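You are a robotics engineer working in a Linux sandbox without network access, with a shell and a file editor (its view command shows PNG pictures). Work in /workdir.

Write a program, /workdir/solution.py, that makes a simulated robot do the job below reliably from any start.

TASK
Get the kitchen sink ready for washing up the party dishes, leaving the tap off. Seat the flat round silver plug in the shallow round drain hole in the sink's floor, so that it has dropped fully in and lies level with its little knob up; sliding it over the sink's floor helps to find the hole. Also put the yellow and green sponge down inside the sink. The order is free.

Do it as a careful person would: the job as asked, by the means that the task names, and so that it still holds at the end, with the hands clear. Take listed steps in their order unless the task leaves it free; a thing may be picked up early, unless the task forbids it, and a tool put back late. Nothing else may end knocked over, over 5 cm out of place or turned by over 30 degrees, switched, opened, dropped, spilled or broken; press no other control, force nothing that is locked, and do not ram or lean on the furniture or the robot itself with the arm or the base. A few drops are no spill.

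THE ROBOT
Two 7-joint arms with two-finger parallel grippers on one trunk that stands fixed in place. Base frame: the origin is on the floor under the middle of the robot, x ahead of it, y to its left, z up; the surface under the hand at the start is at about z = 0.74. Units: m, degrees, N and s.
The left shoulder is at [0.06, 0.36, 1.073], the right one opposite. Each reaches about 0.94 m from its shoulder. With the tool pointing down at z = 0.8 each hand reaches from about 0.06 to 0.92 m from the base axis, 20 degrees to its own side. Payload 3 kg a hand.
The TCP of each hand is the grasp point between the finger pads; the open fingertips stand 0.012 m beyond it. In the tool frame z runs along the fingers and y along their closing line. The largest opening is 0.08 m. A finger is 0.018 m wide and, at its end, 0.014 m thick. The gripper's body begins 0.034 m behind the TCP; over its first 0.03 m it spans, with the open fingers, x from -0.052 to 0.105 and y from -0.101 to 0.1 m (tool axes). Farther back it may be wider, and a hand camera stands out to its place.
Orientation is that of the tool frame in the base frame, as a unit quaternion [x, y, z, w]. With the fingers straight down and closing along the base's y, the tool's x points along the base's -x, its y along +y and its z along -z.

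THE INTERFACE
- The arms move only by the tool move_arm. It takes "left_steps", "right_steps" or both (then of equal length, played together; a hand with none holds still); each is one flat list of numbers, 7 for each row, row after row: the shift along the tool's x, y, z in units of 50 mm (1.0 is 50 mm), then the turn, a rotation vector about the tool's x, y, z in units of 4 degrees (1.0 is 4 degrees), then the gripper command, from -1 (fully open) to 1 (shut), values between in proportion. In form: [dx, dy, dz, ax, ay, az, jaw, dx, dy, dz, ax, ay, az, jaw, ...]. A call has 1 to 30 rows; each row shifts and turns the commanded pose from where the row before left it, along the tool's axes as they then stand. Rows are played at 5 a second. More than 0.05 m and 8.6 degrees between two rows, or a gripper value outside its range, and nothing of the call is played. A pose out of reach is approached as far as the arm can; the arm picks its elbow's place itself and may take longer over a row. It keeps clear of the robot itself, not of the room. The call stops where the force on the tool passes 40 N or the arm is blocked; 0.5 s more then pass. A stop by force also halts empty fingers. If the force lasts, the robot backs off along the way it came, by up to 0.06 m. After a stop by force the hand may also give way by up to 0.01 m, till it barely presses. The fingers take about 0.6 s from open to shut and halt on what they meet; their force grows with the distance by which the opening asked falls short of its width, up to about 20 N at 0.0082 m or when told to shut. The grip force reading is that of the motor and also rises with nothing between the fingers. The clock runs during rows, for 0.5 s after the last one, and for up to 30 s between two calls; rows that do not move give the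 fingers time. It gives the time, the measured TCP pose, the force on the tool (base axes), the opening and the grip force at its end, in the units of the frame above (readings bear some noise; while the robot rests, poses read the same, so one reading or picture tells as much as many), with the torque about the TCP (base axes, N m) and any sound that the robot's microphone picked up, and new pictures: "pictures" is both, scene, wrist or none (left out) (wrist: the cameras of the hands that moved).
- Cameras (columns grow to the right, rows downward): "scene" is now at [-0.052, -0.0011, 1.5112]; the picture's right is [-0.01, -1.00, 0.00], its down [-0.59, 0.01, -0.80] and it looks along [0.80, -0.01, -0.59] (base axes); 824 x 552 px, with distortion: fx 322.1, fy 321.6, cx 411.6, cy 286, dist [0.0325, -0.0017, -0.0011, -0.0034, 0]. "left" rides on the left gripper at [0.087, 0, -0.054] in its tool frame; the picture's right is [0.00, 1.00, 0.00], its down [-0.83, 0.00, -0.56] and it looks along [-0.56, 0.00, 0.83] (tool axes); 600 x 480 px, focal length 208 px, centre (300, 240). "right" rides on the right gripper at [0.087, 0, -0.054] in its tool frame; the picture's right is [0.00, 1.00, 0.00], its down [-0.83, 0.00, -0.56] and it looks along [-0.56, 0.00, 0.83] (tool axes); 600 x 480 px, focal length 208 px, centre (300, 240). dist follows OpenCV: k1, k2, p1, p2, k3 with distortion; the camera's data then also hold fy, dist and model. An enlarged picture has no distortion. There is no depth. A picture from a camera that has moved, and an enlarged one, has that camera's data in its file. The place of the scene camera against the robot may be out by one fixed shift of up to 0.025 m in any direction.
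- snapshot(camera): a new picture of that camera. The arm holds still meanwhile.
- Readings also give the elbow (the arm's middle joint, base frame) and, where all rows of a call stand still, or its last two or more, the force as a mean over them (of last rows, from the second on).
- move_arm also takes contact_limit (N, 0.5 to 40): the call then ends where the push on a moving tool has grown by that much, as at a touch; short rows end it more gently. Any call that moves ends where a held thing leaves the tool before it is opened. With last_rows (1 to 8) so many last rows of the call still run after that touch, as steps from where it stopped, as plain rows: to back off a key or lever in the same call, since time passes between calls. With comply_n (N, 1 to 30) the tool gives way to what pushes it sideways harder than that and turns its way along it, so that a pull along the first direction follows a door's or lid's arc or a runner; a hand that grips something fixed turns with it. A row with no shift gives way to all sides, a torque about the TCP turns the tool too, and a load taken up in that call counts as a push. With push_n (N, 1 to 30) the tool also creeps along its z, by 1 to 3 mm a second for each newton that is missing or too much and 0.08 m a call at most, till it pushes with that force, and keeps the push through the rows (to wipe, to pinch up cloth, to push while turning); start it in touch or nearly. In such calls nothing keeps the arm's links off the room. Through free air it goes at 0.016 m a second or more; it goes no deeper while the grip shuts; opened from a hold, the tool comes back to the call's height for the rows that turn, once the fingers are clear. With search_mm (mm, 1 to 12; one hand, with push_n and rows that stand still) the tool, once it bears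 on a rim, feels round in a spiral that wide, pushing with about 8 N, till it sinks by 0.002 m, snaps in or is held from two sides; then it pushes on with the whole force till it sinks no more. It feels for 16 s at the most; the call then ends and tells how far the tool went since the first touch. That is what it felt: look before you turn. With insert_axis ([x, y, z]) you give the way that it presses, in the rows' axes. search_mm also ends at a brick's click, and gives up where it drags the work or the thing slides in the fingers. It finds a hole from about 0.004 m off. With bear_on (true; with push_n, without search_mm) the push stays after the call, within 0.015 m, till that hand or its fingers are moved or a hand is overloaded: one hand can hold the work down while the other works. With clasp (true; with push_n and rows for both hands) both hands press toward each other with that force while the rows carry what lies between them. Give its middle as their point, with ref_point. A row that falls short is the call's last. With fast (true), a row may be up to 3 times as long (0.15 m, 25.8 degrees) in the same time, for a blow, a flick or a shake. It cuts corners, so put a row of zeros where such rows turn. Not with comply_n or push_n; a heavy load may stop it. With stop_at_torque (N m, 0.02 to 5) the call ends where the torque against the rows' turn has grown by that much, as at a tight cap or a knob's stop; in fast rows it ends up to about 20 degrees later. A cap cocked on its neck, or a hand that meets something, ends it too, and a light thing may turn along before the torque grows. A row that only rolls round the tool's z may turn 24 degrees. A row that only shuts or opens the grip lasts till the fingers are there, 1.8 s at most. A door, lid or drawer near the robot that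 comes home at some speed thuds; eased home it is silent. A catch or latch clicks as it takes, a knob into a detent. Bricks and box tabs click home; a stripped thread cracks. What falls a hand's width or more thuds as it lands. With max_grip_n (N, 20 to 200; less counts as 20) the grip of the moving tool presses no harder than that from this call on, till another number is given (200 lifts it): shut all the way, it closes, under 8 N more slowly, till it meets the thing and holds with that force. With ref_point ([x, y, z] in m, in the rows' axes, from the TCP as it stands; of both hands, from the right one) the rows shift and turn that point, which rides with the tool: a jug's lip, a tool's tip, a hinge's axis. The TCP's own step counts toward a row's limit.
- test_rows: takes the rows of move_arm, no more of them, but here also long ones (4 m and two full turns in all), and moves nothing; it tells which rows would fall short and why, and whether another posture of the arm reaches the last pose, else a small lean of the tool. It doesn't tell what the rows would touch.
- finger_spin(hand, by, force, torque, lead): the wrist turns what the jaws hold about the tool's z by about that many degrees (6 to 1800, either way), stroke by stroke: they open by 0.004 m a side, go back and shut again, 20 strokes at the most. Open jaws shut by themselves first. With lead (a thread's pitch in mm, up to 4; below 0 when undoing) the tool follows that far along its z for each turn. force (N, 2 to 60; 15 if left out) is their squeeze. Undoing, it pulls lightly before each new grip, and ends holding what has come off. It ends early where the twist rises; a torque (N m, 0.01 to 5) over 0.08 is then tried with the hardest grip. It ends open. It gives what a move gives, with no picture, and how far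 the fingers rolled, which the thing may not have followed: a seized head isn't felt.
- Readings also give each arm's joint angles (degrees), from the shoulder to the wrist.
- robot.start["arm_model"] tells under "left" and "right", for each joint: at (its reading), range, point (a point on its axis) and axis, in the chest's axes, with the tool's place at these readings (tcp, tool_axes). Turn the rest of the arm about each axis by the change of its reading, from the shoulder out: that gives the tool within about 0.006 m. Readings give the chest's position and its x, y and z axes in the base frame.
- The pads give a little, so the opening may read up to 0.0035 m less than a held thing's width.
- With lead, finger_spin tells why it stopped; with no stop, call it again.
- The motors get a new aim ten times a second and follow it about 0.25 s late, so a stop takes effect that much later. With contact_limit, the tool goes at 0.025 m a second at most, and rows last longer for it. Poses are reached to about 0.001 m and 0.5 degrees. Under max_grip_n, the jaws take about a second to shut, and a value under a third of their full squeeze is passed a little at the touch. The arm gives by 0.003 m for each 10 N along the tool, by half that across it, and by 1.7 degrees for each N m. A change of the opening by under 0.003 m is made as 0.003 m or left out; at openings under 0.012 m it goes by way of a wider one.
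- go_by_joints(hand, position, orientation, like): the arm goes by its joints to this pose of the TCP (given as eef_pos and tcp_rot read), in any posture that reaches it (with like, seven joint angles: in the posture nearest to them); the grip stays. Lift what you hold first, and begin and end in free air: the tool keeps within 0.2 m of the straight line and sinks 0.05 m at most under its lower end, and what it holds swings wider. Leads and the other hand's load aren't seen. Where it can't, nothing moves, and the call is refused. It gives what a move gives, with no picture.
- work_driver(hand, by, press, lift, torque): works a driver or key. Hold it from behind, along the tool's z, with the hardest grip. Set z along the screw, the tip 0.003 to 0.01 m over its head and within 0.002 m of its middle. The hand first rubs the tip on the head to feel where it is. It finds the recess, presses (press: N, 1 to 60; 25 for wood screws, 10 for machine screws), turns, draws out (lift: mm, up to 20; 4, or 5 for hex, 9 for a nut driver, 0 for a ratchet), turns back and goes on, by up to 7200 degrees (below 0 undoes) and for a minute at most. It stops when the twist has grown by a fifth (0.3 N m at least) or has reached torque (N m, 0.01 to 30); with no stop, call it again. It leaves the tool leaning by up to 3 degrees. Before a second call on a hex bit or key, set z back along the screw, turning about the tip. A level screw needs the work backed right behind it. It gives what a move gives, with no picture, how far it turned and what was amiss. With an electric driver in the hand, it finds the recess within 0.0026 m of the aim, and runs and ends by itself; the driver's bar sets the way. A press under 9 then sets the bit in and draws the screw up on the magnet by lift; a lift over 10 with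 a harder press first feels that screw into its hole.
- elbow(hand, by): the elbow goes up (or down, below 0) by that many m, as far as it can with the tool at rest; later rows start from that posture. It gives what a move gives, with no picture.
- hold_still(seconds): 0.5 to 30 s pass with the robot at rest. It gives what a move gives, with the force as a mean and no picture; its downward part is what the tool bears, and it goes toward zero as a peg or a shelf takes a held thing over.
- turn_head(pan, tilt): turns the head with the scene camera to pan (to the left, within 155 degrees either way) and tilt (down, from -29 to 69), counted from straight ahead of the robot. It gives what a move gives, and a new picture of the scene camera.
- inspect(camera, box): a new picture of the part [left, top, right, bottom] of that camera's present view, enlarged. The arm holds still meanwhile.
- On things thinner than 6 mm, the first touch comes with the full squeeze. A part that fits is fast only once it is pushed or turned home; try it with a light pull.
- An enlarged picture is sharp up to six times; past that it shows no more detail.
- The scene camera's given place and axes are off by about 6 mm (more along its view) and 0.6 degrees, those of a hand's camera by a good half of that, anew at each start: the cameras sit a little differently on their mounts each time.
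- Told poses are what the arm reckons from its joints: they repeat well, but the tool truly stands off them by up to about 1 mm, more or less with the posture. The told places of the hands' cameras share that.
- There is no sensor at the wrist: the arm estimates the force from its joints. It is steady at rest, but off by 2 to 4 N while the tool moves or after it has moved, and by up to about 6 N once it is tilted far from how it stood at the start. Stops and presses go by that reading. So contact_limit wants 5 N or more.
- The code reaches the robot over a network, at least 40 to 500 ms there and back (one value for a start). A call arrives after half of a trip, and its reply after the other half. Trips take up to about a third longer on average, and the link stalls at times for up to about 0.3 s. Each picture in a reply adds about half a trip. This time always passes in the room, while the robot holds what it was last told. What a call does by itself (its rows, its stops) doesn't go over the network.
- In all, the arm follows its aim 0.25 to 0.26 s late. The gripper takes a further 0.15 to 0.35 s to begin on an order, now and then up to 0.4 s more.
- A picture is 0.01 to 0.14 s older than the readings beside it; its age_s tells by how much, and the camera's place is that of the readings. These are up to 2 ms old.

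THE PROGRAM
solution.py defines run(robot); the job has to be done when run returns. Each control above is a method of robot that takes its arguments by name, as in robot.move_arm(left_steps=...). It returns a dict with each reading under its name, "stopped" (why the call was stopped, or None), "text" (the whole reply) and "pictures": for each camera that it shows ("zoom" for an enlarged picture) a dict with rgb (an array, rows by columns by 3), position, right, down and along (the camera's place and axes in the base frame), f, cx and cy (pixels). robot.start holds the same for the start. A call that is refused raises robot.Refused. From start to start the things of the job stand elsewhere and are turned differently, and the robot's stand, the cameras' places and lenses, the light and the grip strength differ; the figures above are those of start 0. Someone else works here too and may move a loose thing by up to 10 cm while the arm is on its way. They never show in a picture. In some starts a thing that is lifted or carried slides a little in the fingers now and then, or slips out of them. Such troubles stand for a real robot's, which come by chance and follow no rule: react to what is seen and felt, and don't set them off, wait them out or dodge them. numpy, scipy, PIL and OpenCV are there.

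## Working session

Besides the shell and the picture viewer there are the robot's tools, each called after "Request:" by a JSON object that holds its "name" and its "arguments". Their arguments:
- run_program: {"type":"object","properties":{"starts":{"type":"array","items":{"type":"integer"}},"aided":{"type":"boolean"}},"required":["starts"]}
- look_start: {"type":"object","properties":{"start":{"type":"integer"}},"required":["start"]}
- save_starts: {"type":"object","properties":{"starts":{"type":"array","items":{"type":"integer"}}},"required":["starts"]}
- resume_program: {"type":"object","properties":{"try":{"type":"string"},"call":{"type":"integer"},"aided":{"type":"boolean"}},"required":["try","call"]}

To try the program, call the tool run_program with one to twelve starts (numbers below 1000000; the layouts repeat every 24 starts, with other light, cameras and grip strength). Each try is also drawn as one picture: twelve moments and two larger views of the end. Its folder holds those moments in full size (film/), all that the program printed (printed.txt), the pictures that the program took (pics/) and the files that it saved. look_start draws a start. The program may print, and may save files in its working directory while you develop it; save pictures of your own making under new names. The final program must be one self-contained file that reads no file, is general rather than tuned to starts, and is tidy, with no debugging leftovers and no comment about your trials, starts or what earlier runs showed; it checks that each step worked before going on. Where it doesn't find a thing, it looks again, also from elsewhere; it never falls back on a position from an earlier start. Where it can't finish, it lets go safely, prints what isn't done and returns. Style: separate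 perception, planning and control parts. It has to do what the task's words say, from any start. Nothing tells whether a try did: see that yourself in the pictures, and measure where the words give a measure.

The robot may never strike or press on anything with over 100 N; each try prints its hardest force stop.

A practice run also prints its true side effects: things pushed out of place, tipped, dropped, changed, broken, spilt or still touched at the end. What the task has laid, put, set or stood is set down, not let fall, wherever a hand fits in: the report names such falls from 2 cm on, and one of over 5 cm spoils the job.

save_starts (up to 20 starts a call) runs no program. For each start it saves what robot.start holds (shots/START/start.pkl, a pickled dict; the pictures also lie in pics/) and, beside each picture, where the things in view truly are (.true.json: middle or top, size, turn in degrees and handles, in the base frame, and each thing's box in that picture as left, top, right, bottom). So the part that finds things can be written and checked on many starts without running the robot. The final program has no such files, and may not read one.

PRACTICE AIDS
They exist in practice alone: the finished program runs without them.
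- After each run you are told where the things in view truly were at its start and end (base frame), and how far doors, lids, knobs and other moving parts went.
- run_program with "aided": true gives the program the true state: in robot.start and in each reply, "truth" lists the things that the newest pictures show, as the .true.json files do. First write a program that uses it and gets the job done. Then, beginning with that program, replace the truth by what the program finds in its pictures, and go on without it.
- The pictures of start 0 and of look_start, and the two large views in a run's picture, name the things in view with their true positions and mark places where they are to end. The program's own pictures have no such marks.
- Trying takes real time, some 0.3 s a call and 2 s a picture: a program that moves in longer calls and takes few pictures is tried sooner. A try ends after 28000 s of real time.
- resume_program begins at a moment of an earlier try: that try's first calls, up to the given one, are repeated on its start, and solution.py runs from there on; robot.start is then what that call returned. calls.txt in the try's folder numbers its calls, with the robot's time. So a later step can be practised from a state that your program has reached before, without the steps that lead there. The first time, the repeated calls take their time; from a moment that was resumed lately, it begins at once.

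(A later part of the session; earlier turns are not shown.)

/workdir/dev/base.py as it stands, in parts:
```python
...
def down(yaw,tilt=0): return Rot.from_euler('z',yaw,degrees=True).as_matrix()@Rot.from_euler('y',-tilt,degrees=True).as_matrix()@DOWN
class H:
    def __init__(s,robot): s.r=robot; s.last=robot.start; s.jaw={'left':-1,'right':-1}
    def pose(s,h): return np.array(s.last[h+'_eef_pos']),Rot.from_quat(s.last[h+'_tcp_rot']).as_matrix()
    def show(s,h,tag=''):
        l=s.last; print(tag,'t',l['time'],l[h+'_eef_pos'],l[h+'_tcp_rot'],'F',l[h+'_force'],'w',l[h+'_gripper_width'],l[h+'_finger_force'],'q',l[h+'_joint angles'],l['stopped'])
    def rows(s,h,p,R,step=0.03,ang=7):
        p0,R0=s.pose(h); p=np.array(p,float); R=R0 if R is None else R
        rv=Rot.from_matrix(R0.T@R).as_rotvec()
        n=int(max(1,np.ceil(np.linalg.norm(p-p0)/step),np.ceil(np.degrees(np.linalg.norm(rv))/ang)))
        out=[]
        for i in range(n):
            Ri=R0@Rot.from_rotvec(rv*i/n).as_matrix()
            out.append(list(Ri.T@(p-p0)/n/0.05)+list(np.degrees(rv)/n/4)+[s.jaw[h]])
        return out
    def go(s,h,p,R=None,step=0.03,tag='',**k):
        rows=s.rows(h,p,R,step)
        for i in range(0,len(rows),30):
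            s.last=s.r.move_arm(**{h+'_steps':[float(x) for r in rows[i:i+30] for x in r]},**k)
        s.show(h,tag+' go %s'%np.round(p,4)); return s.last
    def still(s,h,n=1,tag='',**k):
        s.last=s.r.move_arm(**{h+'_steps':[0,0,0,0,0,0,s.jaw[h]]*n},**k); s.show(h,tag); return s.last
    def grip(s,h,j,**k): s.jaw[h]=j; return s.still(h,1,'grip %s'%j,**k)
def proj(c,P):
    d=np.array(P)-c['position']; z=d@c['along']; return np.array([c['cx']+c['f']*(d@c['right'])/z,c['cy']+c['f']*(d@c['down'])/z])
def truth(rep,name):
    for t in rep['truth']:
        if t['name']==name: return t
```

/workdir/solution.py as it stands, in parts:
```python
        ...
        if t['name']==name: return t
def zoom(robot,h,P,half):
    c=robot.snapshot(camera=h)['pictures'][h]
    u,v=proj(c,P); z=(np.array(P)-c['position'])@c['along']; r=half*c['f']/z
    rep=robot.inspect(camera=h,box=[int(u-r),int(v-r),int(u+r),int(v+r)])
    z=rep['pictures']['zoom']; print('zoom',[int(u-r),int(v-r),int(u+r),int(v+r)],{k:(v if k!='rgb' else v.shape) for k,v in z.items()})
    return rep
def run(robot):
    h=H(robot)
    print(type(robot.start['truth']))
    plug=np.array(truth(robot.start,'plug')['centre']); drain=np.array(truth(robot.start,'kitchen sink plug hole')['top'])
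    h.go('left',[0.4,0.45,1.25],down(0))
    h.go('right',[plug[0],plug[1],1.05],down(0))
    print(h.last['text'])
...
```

View /tmp/m.png

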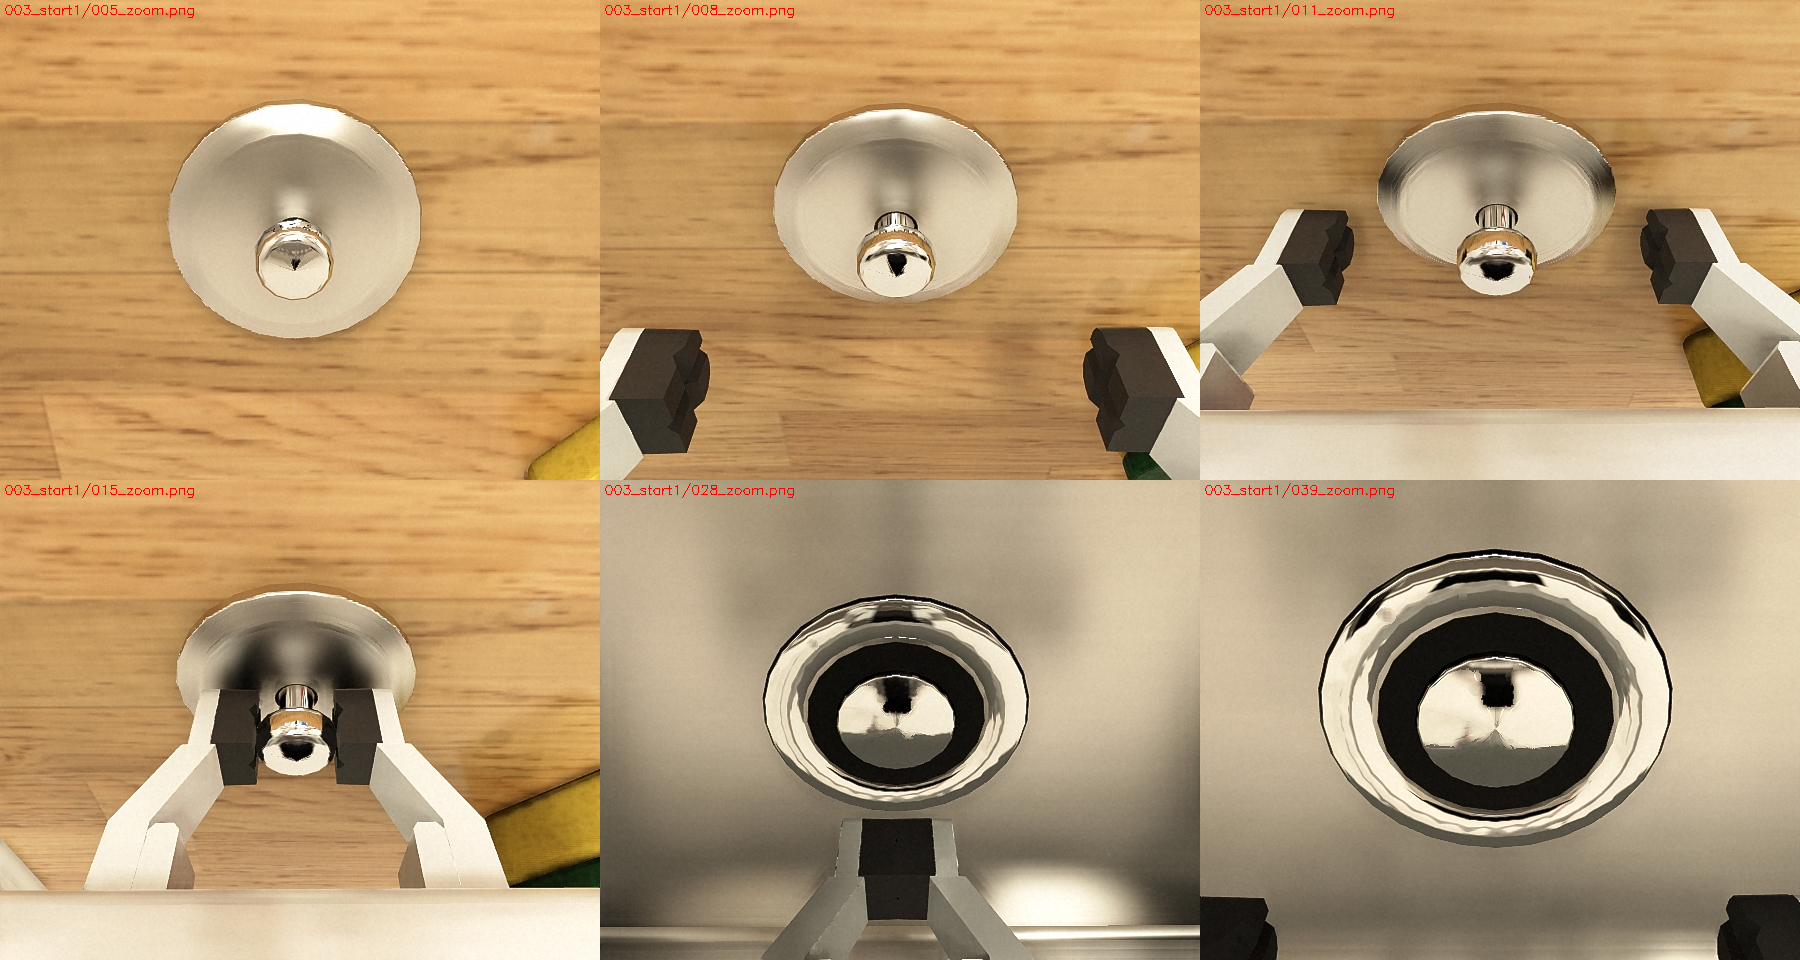

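```bash
cd /workdir; cat dev/base.py > solution.py; cat >> solution.py <<'E'
def run(robot):
    h=H(robot)
    plug=np.array(truth(robot.start,'plug')['centre'])
    h.go('left',[0.4,0.45,1.25],down(0))
    h.go('right',[plug[0],plug[1],1.0],down(0))
    for z in (0.933,0.930,0.936,0.933):
        rep=robot.snapshot(camera='right'); t=truth(rep,'plug'); print('PLUG',t)
        plug=np.array(t['centre'])
        h.go('right',[plug[0],plug[1],0.96],down(0))
        h.go('right',[plug[0],plug[1],z],down(0),step=0.005)
        h.grip('right',1)
        h.go('right',[plug[0],plug[1],z+0.012],down(0),step=0.003,pictures='wrist'); print('PLUG',truth(h.last,'plug'))
        h.go('right',[plug[0],plug[1],z+0.045],down(0),step=0.005,pictures='wrist'); print('PLUG',truth(h.last,'plug'))
        h.go('right',[plug[0],plug[1],z],down(0),step=0.005)
        h.grip('right',-1)
        h.go('right',[plug[0],plug[1],0.97],down(0))
E
```

```text
(no output)
```

Request:
{"name": "run_program", "arguments": {"starts": [1,2], "aided": true}}

```text
start 1: the program ran to its end; ended at 59 s after 38 calls; force stops 0; side effects: none; picture: runs/004_start1/film.png
truly, at the start (base frame, m): plug middle [0.597, 0.01, 0.923], turned -18.0 degrees; kitchen sink plug hole top [0.823, -0.39, 0.74], turned -90.0 degrees; sponge middle [0.693, 0.14, 0.926]; sink bowl inside top [0.793, -0.39, 0.74], turned -90.0 degrees; induction plate heat dial middle [0.577, 0.36, 0.947], turned to 210.0 degrees (shut 210.0, open 0.0); tap spout middle [0.989, -0.457, 1.182], turned to 60.0 degrees (shut 0.0, open 60.0)
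truly, at the end (base frame, m): plug middle [0.595, 0.011, 0.923], turned -35.0 degrees; kitchen sink plug hole top [0.823, -0.39, 0.74], turned -90.0 degrees; sponge middle [0.693, 0.14, 0.926]; sink bowl inside top [0.793, -0.39, 0.74], turned -90.0 degrees; induction plate heat dial middle [0.577, 0.36, 0.947], turned to 210.0 degrees (shut 210.0, open 0.0); top left drawer middle [0.725, 0.303, 0.778], slid to 0.0 (shut 0.0, open 0.475); dish cloth middle [0.958, 0.11, 0.913], its own corners [[0.882, 0.187, 0.911], [0.881, 0.18, 0.913], [0.885, 0.181, 0.914], [0.889, 0.184, 0.916]], 27% lying open; saucepan lid middle [0.773, 0.44, 1.09], turned -150.0 degrees; saucepan middle [0.701, 0.398, 1.024], turned -150.0 degrees
truly, parts that move: induction plate heat dial turns from 210 (shut) to 0 (open) degrees: 210 at the start, 210 to 210 on the way, 210 at the end; tap spout turns from 0 (shut) to 60 (open) degrees: 60 at the start, 60 to 60 on the way, 60 at the end; top left drawer slides from 0 (shut) to 475 (open) mm: 0 at the start, 0 to 0 on the way, 0 at the end; second left drawer slides from 0 (shut) to 475 (open) mm: 0 at the start, 0 to 0 on the way, 0 at the end
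 'tilt': 0, 'foot_top_z': [0.955, 0.983], 'handles': [[0.595, 0.011, 0.978]]}
 go [0.595 0.011 0.936] t 43.0 [0.5947, 0.0109, 0.966] [-0.001, 1.0, 0.001, 0.001] F [-0.1, 0.1, 2.4] w 0.0 26.1 q [21.8, 24.3, 14.5, 101.9, -7.3, 54.6, 39.3] stopped in row 4 (right hand): the held thing left the tool; the commanded pose is now the measured one
grip -1 t 44.6 [0.5946, 0.011, 0.9663] [-0.001, 1.0, 0.001, 0.001] F [0.2, -0.3, 3.3] w 0.0801 0.1 q [21.8, 24.3, 14.5, 101.9, -7.3, 54.6, 39.3] None
 go [0.595 0.011 0.97 ] t 45.5 [0.5947, 0.0111, 0.9693] [-0.001, 1.0, 0.001, 0.001] F [0.0, -1.3, 0.1] w 0.0801 0.0 q [21.8, 24.1, 14.5, 101.8, -7.2, 54.9, 39.2] None
PLUG {'name': 'plug', 'centre': [0.595, 0.011, 0.923], 'size': [0.068, 0.068, 0.027], 'yaw': -36.0, 'tilt': 0, 'foot_top_z': [0.91, 0.937], 'handles': [[0.595, 0.011, 0.932]]}
 go [0.595 0.011 0.96 ] t 46.5 [0.5951, 0.0113, 0.9603] [-0.001, 1.0, 0.001, 0.001] F [0.1, -0.3, 0.1] w 0.0801 0.1 q [21.9, 24.8, 14.4, 102.1, -7.4, 53.9, 39.3] None
 go [0.595 0.011 0.933] t 48.3 [0.5957, 0.0101, 0.9329] [0.003, 1.0, -0.003, -0.002] F [-1.6, 0.8, 0.6] w 0.0801 0.2 q [22.3, 27.2, 13.8, 102.6, -8.2, 51.5, 40.1] None
grip 1 t 49.9 [0.5957, 0.0102, 0.9329] [0.003, 1.0, -0.003, -0.002] F [-0.5, 0.4, -0.4] w 0.0192 33.8 q [22.3, 27.2, 13.8, 102.6, -8.2, 51.5, 40.1] None
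 go [0.595 0.011 0.945] t 51.5 [0.5947, 0.0106, 0.9454] [-0.002, 1.0, 0.002, -0.003] F [-1.0, -1.9, -2.2] w 0.0192 34.3 q [21.9, 26.0, 14.3, 102.6, -7.4, 52.5, 39.1] None
PLUG {'name': 'plug', 'centre': [0.595, 0.011, 0.936], 'size': [0.068, 0.068, 0.027], 'yaw': -35.0, 'tilt': 1, 'foot_top_z': [0.922, 0.95], 'handles': [[0.595, 0.011, 0.945]]}
 go [0.595 0.011 0.978] t 53.6 [0.5947, 0.012, 0.9789] [0.004, 1.0, -0.002, 0.002] F [-1.4, -0.7, -0.6] w 0.0192 33.9 q [22.2, 23.5, 14.4, 101.2, -7.3, 56.1, 39.8] None
PLUG {'name': 'plug', 'centre': [0.595, 0.012, 0.97], 'size': [0.068, 0.068, 0.027], 'yaw': -36.0, 'tilt': 1, 'foot_top_z': [0.956, 0.984], 'handles': [[0.595, 0.012, 0.979]]}
 go [0.595 0.011 0.933] t 56.3 [0.595, 0.011, 0.9327] [-0.002, 1.0, 0.001, 0.002] F [-0.7, -0.9, 3.4] w 0.0192 33.4 q [22.2, 26.9, 13.9, 103.2, -8.1, 50.6, 39.6] None
grip -1 t 57.7 [0.5948, 0.0105, 0.9322] [-0.002, 1.0, 0.0, 0.002] F [-0.5, -0.5, 1.0] w 0.0795 0.1 q [22.3, 26.9, 13.8, 103.2, -8.1, 50.6, 39.7] None
 go [0.595 0.011 0.97 ] t 58.8 [0.5957, 0.0109, 0.9704] [-0.002, 1.0, 0.001, -0.001] F [0.7, -0.9, -1.7] w 0.0795 0.0 q [21.9, 24.2, 14.4, 101.4, -6.9, 55.3, 38.8] None

start 2: the program ran to its end; ended at 60 s after 38 calls; force stops 0; side effects: none; picture: runs/004_start2/film.png
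truly, at the start (base frame, m): plug middle [0.522, -0.03, 0.923], turned -133.0 degrees; kitchen sink plug hole top [0.823, -0.34, 0.74], turned -90.0 degrees; sponge middle [0.581, 0.155, 0.926]; sink bowl inside top [0.793, -0.34, 0.74], turned -90.0 degrees; induction plate heat dial middle [0.577, 0.41, 0.947], turned to 210.0 degrees (shut 210.0, open 0.0); saucepan middle [0.701, 0.448, 1.024], turned -150.0 degrees; saucepan lid middle [0.773, 0.49, 1.09], turned -150.0 degrees
truly, at the end (base frame, m): plug middle [0.521, -0.024, 0.923], turned -148.0 degrees; kitchen sink plug hole top [0.823, -0.34, 0.74], turned -90.0 degrees; sponge middle [0.581, 0.155, 0.926]; sink bowl inside top [0.793, -0.34, 0.74], turned -90.0 degrees; induction plate heat dial middle [0.577, 0.41, 0.947], turned to 210.0 degrees (shut 210.0, open 0.0); saucepan lid middle [0.773, 0.49, 1.09], turned -150.0 degrees; saucepan middle [0.701, 0.448, 1.024], turned -150.0 degrees
truly, parts that move: induction plate heat dial turns from 210 (shut) to 0 (open) degrees: 210 at the start, 210 to 210 on the way, 210 at the end
 [0.955, 0.983], 'handles': [[0.52, -0.026, 0.978]]}
 go [ 0.521 -0.027  0.936] t 43.4 [0.521, -0.0277, 0.9366] [0.001, 1.0, -0.003, 0.0] F [0.8, -0.1, 0.8] w 0.0197 42.7 q [15.7, 14.4, 20.6, 122.1, -7.5, 44.8, 41.1] None
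grip -1 t 44.8 [0.521, -0.0277, 0.9366] [0.001, 1.0, -0.003, 0.0] F [0.8, -0.1, 1.2] w 0.0799 0.1 q [15.7, 14.4, 20.6, 122.1, -7.5, 44.8, 41.1] None
 go [ 0.521 -0.027  0.97 ] t 45.8 [0.5208, -0.0262, 0.9695] [-0.004, 1.0, 0.002, 0.0] F [1.4, 1.5, -0.5] w 0.0799 0.1 q [15.2, 11.1, 21.3, 121.1, -5.2, 48.5, 39.1] None
PLUG {'name': 'plug', 'centre': [0.521, -0.027, 0.923], 'size': [0.068, 0.068, 0.027], 'yaw': -133.0, 'tilt': 0, 'foot_top_z': [0.91, 0.937], 'handles': [[0.521, -0.027, 0.932]]}
 go [ 0.521 -0.027  0.96 ] t 47.0 [0.5212, -0.0275, 0.9606] [0.001, 1.0, 0.001, 0.0] F [-0.1, 0.6, -0.4] w 0.0799 0.0 q [15.3, 11.9, 21.0, 121.5, -5.6, 47.4, 39.8] None
 go [ 0.521 -0.027  0.933] t 48.8 [0.5216, -0.0273, 0.9328] [0.001, 1.0, -0.004, -0.001] F [-1.4, -0.1, 0.3] w 0.0799 0.1 q [16.0, 14.9, 20.3, 122.0, -7.6, 44.5, 41.3] None
grip 1 t 50.6 [0.5216, -0.0274, 0.9329] [0.001, 1.0, -0.003, -0.001] F [-1.2, -0.3, 0.3] w 0.0194 43.2 q [15.9, 14.9, 20.3, 122.0, -7.6, 44.5, 41.2] None
 go [ 0.521 -0.027  0.945] t 52.2 [0.5205, -0.0264, 0.9448] [0.001, 1.0, 0.001, 0.0] F [-1.4, 0.0, -1.9] w 0.0192 43.2 q [15.6, 13.5, 20.7, 122.0, -6.5, 45.5, 40.5] None
PLUG {'name': 'plug', 'centre': [0.52, -0.026, 0.928], 'size': [0.068, 0.068, 0.027], 'yaw': -137.0, 'tilt': 0, 'foot_top_z': [0.914, 0.941], 'handles': [[0.52, -0.026, 0.937]]}
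 go [ 0.521 -0.027  0.978] t 54.1 [0.5211, -0.0268, 0.9761] [0.001, 1.0, 0.002, 0.0] F [-0.2, -1.1, -1.0] w 0.0 32.8 q [15.3, 10.5, 21.1, 120.8, -4.8, 49.4, 39.3] stopped in row 7 (right hand): the held thing left the tool; the commanded pose is now the measured one
PLUG {'name': 'plug', 'centre': [0.521, -0.025, 0.923], 'size': [0.068, 0.068, 0.027], 'yaw': -148.0, 'tilt': 0, 'foot_top_z': [0.91, 0.937], 'handles': [[0.521, -0.025, 0.932]]}
 go [ 0.521 -0.027  0.933] t 56.6 [0.5212, -0.0272, 0.9485] [0.001, 1.0, 0.002, 0.002] F [-8.5, -8.0, 33.7] w 0.0 33.4 q [15.7, 13.2, 20.6, 121.9, -6.3, 45.7, 40.2] None
grip -1 t 58.8 [0.522, -0.027, 0.9482] [0.001, 1.0, 0.001, -0.001] F [0.4, 0.0, -0.1] w 0.0799 0.0 q [15.7, 13.3, 20.5, 121.7, -6.2, 46.1, 40.2] None
 go [ 0.521 -0.027  0.97 ] t 59.6 [0.5203, -0.0268, 0.9543] [0.001, 1.0, 0.001, -0.001] F [0.3, 0.8, -0.9] w 0.0799 0.2 q [15.7, 12.5, 20.7, 121.7, -5.9, 46.7, 40.1] None
```

```bash
cd /workdir; for s in 1 2; do sed -E "s/ q \[[^]]*\]//; s/'size'[^]]*\], //; s/'name': 'plug', //; s/, 'handles.*//" runs/004_start$s/printed.txt | cut -c1-190; done
```

```text
 go [0.4  0.45 1.25] t 3.4 [0.3996, 0.4498, 1.2507] [0.001, 1.0, -0.002, 0.002] F [-0.8, -0.1, -1.0] w 0.0801 0.0 None
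 go [0.597 0.01  1.   ] t 7.0 [0.597, 0.0099, 1.0004] [0.001, 1.0, -0.001, 0.0] F [-0.3, -1.5, 0.6] w 0.0801 0.1 None
PLUG {'centre': [0.597, 0.01, 0.923], 'yaw': -18.0, 'tilt': 0, 'foot_top_z': [0.91, 0.937]
 go [0.597 0.01  0.96 ] t 8.2 [0.5961, 0.0101, 0.9596] [0.001, 1.0, 0.0, 0.0] F [-0.6, -1.4, 0.1] w 0.0801 0.1 None
 go [0.597 0.01  0.933] t 10.1 [0.5977, 0.0105, 0.9337] [0.0, 1.0, 0.0, 0.0] F [0.8, -1.2, 1.5] w 0.0801 0.1 None
grip 1 t 12.1 [0.5978, 0.0105, 0.9336] [0.0, 1.0, -0.001, 0.0] F [1.1, -0.9, 1.8] w 0.0198 33.7 None
 go [0.597 0.01  0.945] t 13.5 [0.5971, 0.0104, 0.9449] [0.0, 1.0, 0.0, 0.0] F [0.0, -1.3, 0.4] w 0.0198 34.1 None
PLUG {'centre': [0.596, 0.011, 0.935], 'yaw': -18.0, 'tilt': 0, 'foot_top_z': [0.921, 0.949]
 go [0.597 0.01  0.978] t 15.6 [0.5963, 0.0094, 0.9773] [0.0, 1.0, 0.0, 0.0] F [-0.3, -1.0, -2.0] w 0.0198 33.7 None
PLUG {'centre': [0.596, 0.01, 0.968], 'yaw': -18.0, 'tilt': 0, 'foot_top_z': [0.954, 0.981]
 go [0.597 0.01  0.933] t 18.1 [0.5979, 0.0104, 0.9338] [0.0, 1.0, 0.0, 0.0] F [-0.1, -0.1, 0.6] w 0.0192 34.1 None
grip -1 t 19.7 [0.5978, 0.0105, 0.9338] [0.0, 1.0, 0.0, 0.0] F [-0.1, 0.0, 0.6] w 0.0801 0.1 None
 go [0.597 0.01  0.97 ] t 20.8 [0.5969, 0.0095, 0.9695] [0.0, 1.0, 0.0, 0.001] F [-0.5, -1.5, -2.5] w 0.0801 0.2 None
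PLUG {'centre': [0.596, 0.011, 0.923], 'yaw': -36.0, 'tilt': 0, 'foot_top_z': [0.91, 0.937]
 go [0.596 0.011 0.96 ] t 21.8 [0.5956, 0.011, 0.9601] [0.0, 1.0, 0.0, 0.0] F [-1.8, -2.5, 0.1] w 0.0801 0.1 None
 go [0.596 0.011 0.93 ] t 23.8 [0.5963, 0.0116, 0.93] [0.0, 1.0, 0.0, 0.0] F [0.9, 0.3, -0.4] w 0.0801 0.1 None
grip 1 t 25.0 [0.5964, 0.0117, 0.9302] [0.0, 1.0, 0.001, 0.0] F [-1.7, -2.1, -0.5] w 0.0192 34.4 None
 go [0.596 0.011 0.942] t 26.4 [0.5967, 0.0106, 0.9421] [0.0, 1.0, 0.001, 0.001] F [0.4, -1.1, -2.4] w 0.0192 34.2 None
PLUG {'centre': [0.596, 0.011, 0.935], 'yaw': -36.0, 'tilt': 0, 'foot_top_z': [0.922, 0.949]
 go [0.596 0.011 0.975] t 28.5 [0.5961, 0.0109, 0.9752] [0.0, 1.0, 0.001, -0.003] F [-0.1, -1.0, -1.2] w 0.0192 34.4 None
PLUG {'centre': [0.596, 0.011, 0.968], 'yaw': -36.0, 'tilt': 1, 'foot_top_z': [0.955, 0.982]
 go [0.596 0.011 0.93 ] t 31.4 [0.5954, 0.0113, 0.9301] [0.0, 1.0, 0.001, 0.0] F [-0.1, -1.3, 0.9] w 0.0192 33.7 None
grip -1 t 32.9 [0.5954, 0.0112, 0.9301] [0.0, 1.0, 0.001, 0.0] F [0.0, -1.2, 1.0] w 0.0801 0.0 None
 go [0.596 0.011 0.97 ] t 33.9 [0.5961, 0.0112, 0.9703] [0.0, 1.0, -0.004, 0.002] F [0.4, -0.7, -0.7] w 0.0801 0.1 None
PLUG {'centre': [0.595, 0.011, 0.923], 'yaw': -36.0, 'tilt': 0, 'foot_top_z': [0.91, 0.937]
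 go [0.595 0.011 0.96 ] t 34.9 [0.595, 0.011, 0.9598] [-0.001, 1.0, 0.001, 0.002] F [-1.7, 0.0, 1.6] w 0.0801 0.1 None
 go [0.595 0.011 0.936] t 36.5 [0.5952, 0.0112, 0.9351] [0.0, 1.0, 0.001, -0.003] F [0.5, -0.9, 0.2] w 0.0801 0.0 None
grip 1 t 38.1 [0.5952, 0.0112, 0.9353] [-0.001, 1.0, 0.001, -0.003] F [0.5, -1.1, 0.2] w 0.0192 33.8 None
 go [0.595 0.011 0.948] t 39.8 [0.5949, 0.0111, 0.9484] [-0.001, 1.0, 0.001, -0.003] F [0.8, -2.4, -1.8] w 0.0192 34.2 None
PLUG {'centre': [0.595, 0.011, 0.937], 'yaw': -36.0, 'tilt': 0, 'foot_top_z': [0.923, 0.95]
 go [0.595 0.011 0.981] t 41.8 [0.5948, 0.0107, 0.981] [0.0, 1.0, 0.001, 0.001] F [-0.4, -1.4, -2.9] w 0.0192 34.1 None
PLUG {'centre': [0.595, 0.011, 0.969], 'yaw': -36.0, 'tilt': 0, 'foot_top_z': [0.955, 0.983]
 go [0.595 0.011 0.936] t 43.0 [0.5947, 0.0109, 0.966] [-0.001, 1.0, 0.001, 0.001] F [-0.1, 0.1, 2.4] w 0.0 26.1 stopped in row 4 (right hand): the held thing left the tool; the commanded po
grip -1 t 44.6 [0.5946, 0.011, 0.9663] [-0.001, 1.0, 0.001, 0.001] F [0.2, -0.3, 3.3] w 0.0801 0.1 None
 go [0.595 0.011 0.97 ] t 45.5 [0.5947, 0.0111, 0.9693] [-0.001, 1.0, 0.001, 0.001] F [0.0, -1.3, 0.1] w 0.0801 0.0 None
PLUG {'centre': [0.595, 0.011, 0.923], 'yaw': -36.0, 'tilt': 0, 'foot_top_z': [0.91, 0.937]
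 go [0.595 0.011 0.96 ] t 46.5 [0.5951, 0.0113, 0.9603] [-0.001, 1.0, 0.001, 0.001] F [0.1, -0.3, 0.1] w 0.0801 0.1 None
 go [0.595 0.011 0.933] t 48.3 [0.5957, 0.0101, 0.9329] [0.003, 1.0, -0.003, -0.002] F [-1.6, 0.8, 0.6] w 0.0801 0.2 None
grip 1 t 49.9 [0.5957, 0.0102, 0.9329] [0.003, 1.0, -0.003, -0.002] F [-0.5, 0.4, -0.4] w 0.0192 33.8 None
 go [0.595 0.011 0.945] t 51.5 [0.5947, 0.0106, 0.9454] [-0.002, 1.0, 0.002, -0.003] F [-1.0, -1.9, -2.2] w 0.0192 34.3 None
PLUG {'centre': [0.595, 0.011, 0.936], 'yaw': -35.0, 'tilt': 1, 'foot_top_z': [0.922, 0.95]
 go [0.595 0.011 0.978] t 53.6 [0.5947, 0.012, 0.9789] [0.004, 1.0, -0.002, 0.002] F [-1.4, -0.7, -0.6] w 0.0192 33.9 None
PLUG {'centre': [0.595, 0.012, 0.97], 'yaw': -36.0, 'tilt': 1, 'foot_top_z': [0.956, 0.984]
 go [0.595 0.011 0.933] t 56.3 [0.595, 0.011, 0.9327] [-0.002, 1.0, 0.001, 0.002] F [-0.7, -0.9, 3.4] w 0.0192 33.4 None
grip -1 t 57.7 [0.5948, 0.0105, 0.9322] [-0.002, 1.0, 0.0, 0.002] F [-0.5, -0.5, 1.0] w 0.0795 0.1 None
 go [0.595 0.011 0.97 ] t 58.8 [0.5957, 0.0109, 0.9704] [-0.002, 1.0, 0.001, -0.001] F [0.7, -0.9, -1.7] w 0.0795 0.0 None
 go [0.4  0.45 1.25] t 3.0 [0.3993, 0.4499, 1.2501] [0.0, 1.0, -0.001, 0.001] F [0.5, -1.8, -1.1] w 0.0799 0.1 None
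 go [ 0.522 -0.03   1.   ] t 5.8 [0.5224, -0.0291, 0.9995] [0.001, 1.0, -0.002, -0.002] F [-0.7, -0.6, -0.5] w 0.0799 0.0 None
PLUG {'centre': [0.522, -0.03, 0.923], 'yaw': -133.0, 'tilt': 0, 'foot_top_z': [0.91, 0.937]
 go [ 0.522 -0.03   0.96 ] t 7.0 [0.5215, -0.03, 0.9603] [-0.003, 1.0, 0.003, 0.003] F [0.3, -0.6, 0.0] w 0.0799 0.1 None
 go [ 0.522 -0.03   0.933] t 8.9 [0.5226, -0.0298, 0.9327] [0.001, 1.0, -0.001, -0.002] F [-0.9, 0.2, 0.2] w 0.0799 0.1 None
grip 1 t 10.5 [0.5226, -0.03, 0.9327] [0.001, 1.0, -0.001, -0.002] F [-0.8, -0.1, -0.1] w 0.0194 43.5 None
 go [ 0.522 -0.03   0.945] t 12.1 [0.522, -0.0303, 0.9455] [0.001, 1.0, -0.002, 0.003] F [-0.4, 0.1, -2.1] w 0.0194 43.6 None
PLUG {'centre': [0.522, -0.029, 0.936], 'yaw': -133.0, 'tilt': 1, 'foot_top_z': [0.922, 0.95]
 go [ 0.522 -0.03   0.978] t 14.2 [0.5224, -0.0306, 0.9773] [0.002, 1.0, -0.001, -0.002] F [-0.2, -0.1, -2.2] w 0.0194 43.0 None
PLUG {'centre': [0.522, -0.03, 0.968], 'yaw': -133.0, 'tilt': 0, 'foot_top_z': [0.954, 0.981]
 go [ 0.522 -0.03   0.933] t 16.6 [0.5218, -0.0291, 0.9331] [-0.003, 1.0, 0.003, -0.002] F [0.1, 0.8, 1.7] w 0.0194 42.9 None
grip -1 t 18.2 [0.5221, -0.0291, 0.9333] [-0.003, 1.0, 0.003, 0.0] F [0.4, 0.6, 0.1] w 0.0799 0.0 None
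 go [ 0.522 -0.03   0.97 ] t 19.3 [0.5218, -0.0304, 0.9695] [0.002, 1.0, -0.002, -0.001] F [-1.1, 1.3, -1.4] w 0.0799 0.0 None
PLUG {'centre': [0.521, -0.028, 0.923], 'yaw': -133.0, 'tilt': 0, 'foot_top_z': [0.91, 0.937]
 go [ 0.521 -0.028  0.96 ] t 20.3 [0.521, -0.0276, 0.9609] [-0.003, 1.0, 0.002, 0.0] F [-0.2, 0.9, 0.7] w 0.0799 0.0 None
 go [ 0.521 -0.028  0.93 ] t 22.3 [0.5208, -0.0288, 0.9299] [0.001, 1.0, 0.002, -0.001] F [-1.4, 0.4, 0.3] w 0.0799 0.0 None
grip 1 t 23.9 [0.5212, -0.0283, 0.9301] [0.003, 1.0, -0.002, 0.002] F [-1.4, -0.1, -0.3] w 0.0199 42.5 None
 go [ 0.521 -0.028  0.942] t 25.4 [0.5207, -0.0281, 0.9414] [-0.003, 1.0, -0.001, -0.003] F [-0.3, 0.3, -2.4] w 0.0199 42.7 None
PLUG {'centre': [0.521, -0.027, 0.935], 'yaw': -132.0, 'tilt': 1, 'foot_top_z': [0.921, 0.949]
 go [ 0.521 -0.028  0.975] t 27.4 [0.521, -0.0283, 0.9753] [0.001, 1.0, 0.002, 0.002] F [-0.4, -0.4, -2.2] w 0.0199 43.1 None
PLUG {'centre': [0.521, -0.027, 0.969], 'yaw': -133.0, 'tilt': 1, 'foot_top_z': [0.955, 0.983]
 go [ 0.521 -0.028  0.93 ] t 30.1 [0.5212, -0.0283, 0.9308] [0.001, 1.0, 0.002, 0.002] F [0.9, 0.4, -0.2] w 0.0199 42.6 None
grip -1 t 31.9 [0.5213, -0.0283, 0.9307] [0.001, 1.0, 0.002, 0.002] F [0.9, 0.4, 0.2] w 0.0799 0.1 None
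 go [ 0.521 -0.028  0.97 ] t 32.9 [0.5205, -0.0279, 0.9696] [0.001, 1.0, -0.003, 0.001] F [0.4, 0.0, -1.7] w 0.0799 0.0 None
PLUG {'centre': [0.521, -0.027, 0.923], 'yaw': -133.0, 'tilt': 0, 'foot_top_z': [0.91, 0.937]
 go [ 0.521 -0.027  0.96 ] t 33.9 [0.5209, -0.0263, 0.96] [0.001, 1.0, 0.003, -0.003] F [-0.3, -0.5, 0.5] w 0.0799 0.0 None
 go [ 0.521 -0.027  0.936] t 35.5 [0.5218, -0.0277, 0.9359] [-0.004, 1.0, -0.003, 0.0] F [0.0, -0.4, 0.4] w 0.0799 0.0 None
grip 1 t 37.0 [0.5218, -0.0277, 0.936] [-0.004, 1.0, -0.003, 0.0] F [0.0, -0.4, 0.7] w 0.0197 42.6 None
 go [ 0.521 -0.027  0.948] t 38.6 [0.5202, -0.0274, 0.9477] [0.001, 1.0, 0.002, 0.0] F [-0.2, 0.0, -1.8] w 0.0197 42.6 None
PLUG {'centre': [0.52, -0.027, 0.935], 'yaw': -133.0, 'tilt': 0, 'foot_top_z': [0.922, 0.949]
 go [ 0.521 -0.027  0.981] t 40.7 [0.5209, -0.0264, 0.9812] [0.001, 1.0, 0.002, 0.001] F [0.0, 1.3, -1.9] w 0.0197 42.6 None
PLUG {'centre': [0.52, -0.026, 0.969], 'yaw': -133.0, 'tilt': 0, 'foot_top_z': [0.955, 0.983]
 go [ 0.521 -0.027  0.936] t 43.4 [0.521, -0.0277, 0.9366] [0.001, 1.0, -0.003, 0.0] F [0.8, -0.1, 0.8] w 0.0197 42.7 None
grip -1 t 44.8 [0.521, -0.0277, 0.9366] [0.001, 1.0, -0.003, 0.0] F [0.8, -0.1, 1.2] w 0.0799 0.1 None
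 go [ 0.521 -0.027  0.97 ] t 45.8 [0.5208, -0.0262, 0.9695] [-0.004, 1.0, 0.002, 0.0] F [1.4, 1.5, -0.5] w 0.0799 0.1 None
PLUG {'centre': [0.521, -0.027, 0.923], 'yaw': -133.0, 'tilt': 0, 'foot_top_z': [0.91, 0.937]
 go [ 0.521 -0.027  0.96 ] t 47.0 [0.5212, -0.0275, 0.9606] [0.001, 1.0, 0.001, 0.0] F [-0.1, 0.6, -0.4] w 0.0799 0.0 None
 go [ 0.521 -0.027  0.933] t 48.8 [0.5216, -0.0273, 0.9328] [0.001, 1.0, -0.004, -0.001] F [-1.4, -0.1, 0.3] w 0.0799 0.1 None
grip 1 t 50.6 [0.5216, -0.0274, 0.9329] [0.001, 1.0, -0.003, -0.001] F [-1.2, -0.3, 0.3] w 0.0194 43.2 None
 go [ 0.521 -0.027  0.945] t 52.2 [0.5205, -0.0264, 0.9448] [0.001, 1.0, 0.001, 0.0] F [-1.4, 0.0, -1.9] w 0.0192 43.2 None
PLUG {'centre': [0.52, -0.026, 0.928], 'yaw': -137.0, 'tilt': 0, 'foot_top_z': [0.914, 0.941]
 go [ 0.521 -0.027  0.978] t 54.1 [0.5211, -0.0268, 0.9761] [0.001, 1.0, 0.002, 0.0] F [-0.2, -1.1, -1.0] w 0.0 32.8 stopped in row 7 (right hand): the held thing left the tool; the commande
PLUG {'centre': [0.521, -0.025, 0.923], 'yaw': -148.0, 'tilt': 0, 'foot_top_z': [0.91, 0.937]
 go [ 0.521 -0.027  0.933] t 56.6 [0.5212, -0.0272, 0.9485] [0.001, 1.0, 0.002, 0.002] F [-8.5, -8.0, 33.7] w 0.0 33.4 None
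grip -1 t 58.8 [0.522, -0.027, 0.9482] [0.001, 1.0, 0.001, -0.001] F [0.4, 0.0, -0.1] w 0.0799 0.0 None
 go [ 0.521 -0.027  0.97 ] t 59.6 [0.5203, -0.0268, 0.9543] [0.001, 1.0, 0.001, -0.001] F [0.3, 0.8, -0.9] w 0.0799 0.2 None
```

```bash
cd /workdir; python3 - <<'E'
s=open('dev/base.py').read()
s=s.replace("s.jaw={'left':-1,'right':-1}","s.jaw={h:(-1 if robot.start[h+'_gripper_width']>0.07 else 1) for h in('left','right')}; s.aim={h:s.pose(h) for h in('left','right')}")
s=s.replace("p0,R0=s.pose(h); p=np.array","p0,R0=s.aim[h]; p=np.array")
s=s.replace("""        s.show(h,tag+' go %s'%np.round(p,4)); return s.last""","""            if s.last['stopped']: break
        s.aim[h]=s.pose(h) if s.last['stopped'] else (np.array(p,float),s.aim[h][1] if R is None else R)
        s.show(h,tag+' go %s'%np.round(p,4)); return s.last""")
s=s.replace("""*n},**k); s.show(h,tag); return s.last""","""*n},**k); s.show(h,tag)
        if 'push_n' in k: s.aim[h]=s.pose(h)
        return s.last""")
s=s.replace("'q',l[h+'_joint angles'],l['stopped'])","(l['stopped'] or '')[:70])")
s+='''
def zoom(robot,h,P,half):
    c=robot.snapshot(camera=h)['pictures'][h]
    u,v=proj(c,P); z=(np.array(P)-c['position'])@c['along']; r=half*c['f']/z
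    return robot.inspect(camera=h,box=[int(u-r),int(v-r),int(u+r),int(v+r)])
def pl(rep):
    t=truth(rep,'plug'); print('   PLUG',t and (t['centre'],t['tilt'],t['foot_top_z'],t['handles'],t['size']))
    return t
def extra(rep):
    print('   TEXT',[l for l in rep['text'].split('\\n') if not l.startswith(('left_','right_','chest','head','time','right joints','left joints'))])
'''
open('dev/base.py','w').write(s)
E
cat dev/base.py > solution.py; cat >> solution.py <<'E'
def run(robot):
    h=H(robot)
    plug=np.array(truth(robot.start,'plug')['centre']); drain=np.array(truth(robot.start,'kitchen sink plug hole')['top'])
    h.go('left',[0.4,0.45,1.25],down(0))
    h.go('right',[plug[0],plug[1],1.0],down(0),pictures='wrist')
    plug=np.array(pl(h.last)['centre'])
    h.go('right',[plug[0],plug[1],0.96],down(0))
    h.go('right',[plug[0],plug[1],0.930],down(0),step=0.005)
    h.grip('right',1)
    h.go('right',[plug[0],plug[1],0.96],down(0),step=0.01)
    h.go('right',[drain[0]-0.03,drain[1],0.96],down(0))
    h.go('right',[drain[0],drain[1],0.78],down(0),pictures='wrist'); pl(h.last)
    for dx,dy in [(0,0),(0,0.075),(0,0.002),(0,0.004),(0,0.007),(0.003,0),(-0.003,0),(0,-0.003)]:
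        print('offset',dx,dy)
        h.go('right',[drain[0]+dx,drain[1]+dy,0.775],down(0))
        h.go('right',[drain[0]+dx,drain[1]+dy,0.745],down(0),step=0.003,contact_limit=6,pictures='wrist'); pl(h.last)
        if h.last['right_gripper_width']<0.01: return
        p=h.pose('right')[0]
        h.go('right',[p[0],p[1],0.775],down(0))
    h.go('right',[drain[0],drain[1],0.775],down(0))
    h.go('right',[drain[0],drain[1],0.745],down(0),step=0.003,contact_limit=6)
    h.still('right',5,'push',push_n=8); extra(h.last)
    h.grip('right',-1)
    pl(zoom(robot,'right',drain,0.06))
    h.go('right',[drain[0],drain[1],0.82],down(0),step=0.01)
    pl(zoom(robot,'right',drain,0.06))
E
```

```text
(no output)
```

Request:
{"name": "run_program", "arguments": {"starts": [5], "aided": true}}

```text
start 5: the program ran to its end; ended at 22 s after 10 calls; force stops 0; side effects: none; picture: runs/005_start5/film.png
truly, at the start (base frame, m): plug middle [0.659, 0.056, 0.923], turned 161.0 degrees; kitchen sink plug hole top [0.823, -0.34, 0.74], turned -90.0 degrees; sponge middle [0.692, 0.245, 0.926]; sink bowl inside top [0.793, -0.34, 0.74], turned -90.0 degrees; induction plate heat dial middle [0.577, 0.41, 0.947], turned to 210.0 degrees (shut 210.0, open 0.0); saucepan middle [0.701, 0.448, 1.024], turned -150.0 degrees; saucepan lid middle [0.773, 0.49, 1.09], turned -150.0 degrees; tap spout middle [0.989, -0.407, 1.182], turned to 60.0 degrees (shut 0.0, open 60.0); induction plate middle [0.753, 0.49, 0.942], turned -90.0 degrees; dish cloth middle [0.958, 0.16, 0.913], its own corners [[0.882, 0.237, 0.911], [0.881, 0.23, 0.913], [0.885, 0.231, 0.914], [0.889, 0.234, 0.916]], 27% lying open; top left drawer middle [0.725, 0.353, 0.778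], slid to 0.0 (shut 0.0, open 0.475)
truly, at the end (base frame, m): plug middle [0.743, 0.082, 0.923], turned 160.0 degrees; kitchen sink plug hole top [0.823, -0.34, 0.74], turned -90.0 degrees; sponge middle [0.692, 0.245, 0.926]; sink bowl inside top [0.793, -0.34, 0.74], turned -90.0 degrees; tap lever middle [1.028, -0.4, 0.982], turned to 0.0 degrees (shut 0.0, open 40.0); induction plate heat dial middle [0.577, 0.41, 0.947], turned to 210.0 degrees (shut 210.0, open 0.0); saucepan lid middle [0.773, 0.49, 1.09], turned -150.0 degrees; saucepan middle [0.701, 0.448, 1.024], turned -150.0 degrees
truly, parts that move: induction plate heat dial turns from 210 (shut) to 0 (open) degrees: 210 at the start, 210 to 210 on the way, 210 at the end; tap spout turns from 0 (shut) to 60 (open) degrees: 60 at the start, 60 to 60 on the way, 60 at the end; top left drawer slides from 0 (shut) to 475 (open) mm: 0 at the start, 0 to 0 on the way, 0 at the end; second left drawer slides from 0 (shut) to 475 (open) mm: 0 at the start, 0 to 0 on the way, 0 at the end; tap lever turns from 0 (shut) to 40 (open) degrees: 0 at the start, 0 to 0 on the way, 0 at the end
 go [0.4  0.45 1.25] t 3.0 [0.4001, 0.4499, 1.2499] [0.0, 1.0, -0.001, 0.001] F [1.5, -0.9, 1.3] w 0.08 0.1 
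 go [0.659 0.056 1.   ] t 6.5 [0.6591, 0.0556, 0.9995] [0.0, 1.0, -0.001, -0.001] F [0.9, -0.8, 0.1] w 0.08 0.2 
   PLUG ([0.659, 0.056, 0.923], 0, [0.91, 0.937], [[0.659, 0.056, 0.932]], [0.068, 0.068, 0.027])
 go [0.659 0.056 0.96 ] t 7.5 [0.6589, 0.0554, 0.9593] [-0.001, 1.0, -0.001, -0.001] F [-0.3, 0.3, -0.6] w 0.08 0.1 
 go [0.659 0.056 0.93 ] t 9.4 [0.6595, 0.0555, 0.9289] [-0.001, 1.0, 0.0, -0.001] F [0.8, 0.4, 0.6] w 0.08 0.0 
grip 1 t 11.0 [0.6595, 0.0554, 0.9289] [-0.001, 1.0, 0.0, -0.001] F [0.7, 0.5, 0.6] w 0.0 26.4 
 go [0.659 0.056 0.96 ] t 12.4 [0.6591, 0.0555, 0.9594] [-0.001, 1.0, 0.0, -0.001] F [-0.4, 1.6, -2.6] w 0.0 26.2 
 go [ 0.793 -0.34   0.96 ] t 15.8 [0.7933, -0.3408, 0.9594] [-0.001, 1.0, 0.001, -0.002] F [0.1, 0.3, -0.3] w 0.0 26.0 
 go [ 0.823 -0.34   0.78 ] t 18.0 [0.8235, -0.3409, 0.7795] [-0.001, 1.0, 0.0, -0.001] F [0.0, 0.3, -1.1] w 0.0 26.2 
   PLUG ([0.743, 0.082, 0.923], 0, [0.91, 0.937], [[0.743, 0.082, 0.932]], [0.068, 0.068, 0.027])
offset 0 0
 go [ 0.823 -0.34   0.775] t 18.9 [0.8235, -0.3411, 0.7743] [-0.001, 1.0, 0.0, -0.001] F [0.1, -0.3, -0.6] w 0.0 26.2 
 go [ 0.823 -0.34   0.745] t 21.8 [0.8234, -0.3406, 0.7518] [-0.001, 1.0, 0.0, -0.001] F [0.0, 0.4, 0.8] w 0.0 26.0 stopped in row 11 (right hand): the force on the tool changed by as mu
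   PLUG ([0.743, 0.082, 0.923], 0, [0.91, 0.937], [[0.743, 0.082, 0.932]], [0.068, 0.068, 0.027])
```

```bash
cd /workdir; python3 - <<'E'
s=open('solution.py').read()
a=s.index("    h.go('right',[plug[0],plug[1],1.0]"); b=s.index("    h.grip('right',1)")
s=s[:a]+"""    for k in range(3):
        h.go('right',[plug[0],plug[1],0.98],down(0))
        h.go('right',[plug[0],plug[1],0.930],down(0),step=0.01,pictures='wrist')
        p=np.array(pl(h.last)['centre'])
        if np.linalg.norm(p-plug)<0.003: break
        h.go('right',[plug[0],plug[1],0.98],down(0)); plug=p
"""+s[b:]
open('solution.py','w').write(s)
E
```

```text
(no output)
```

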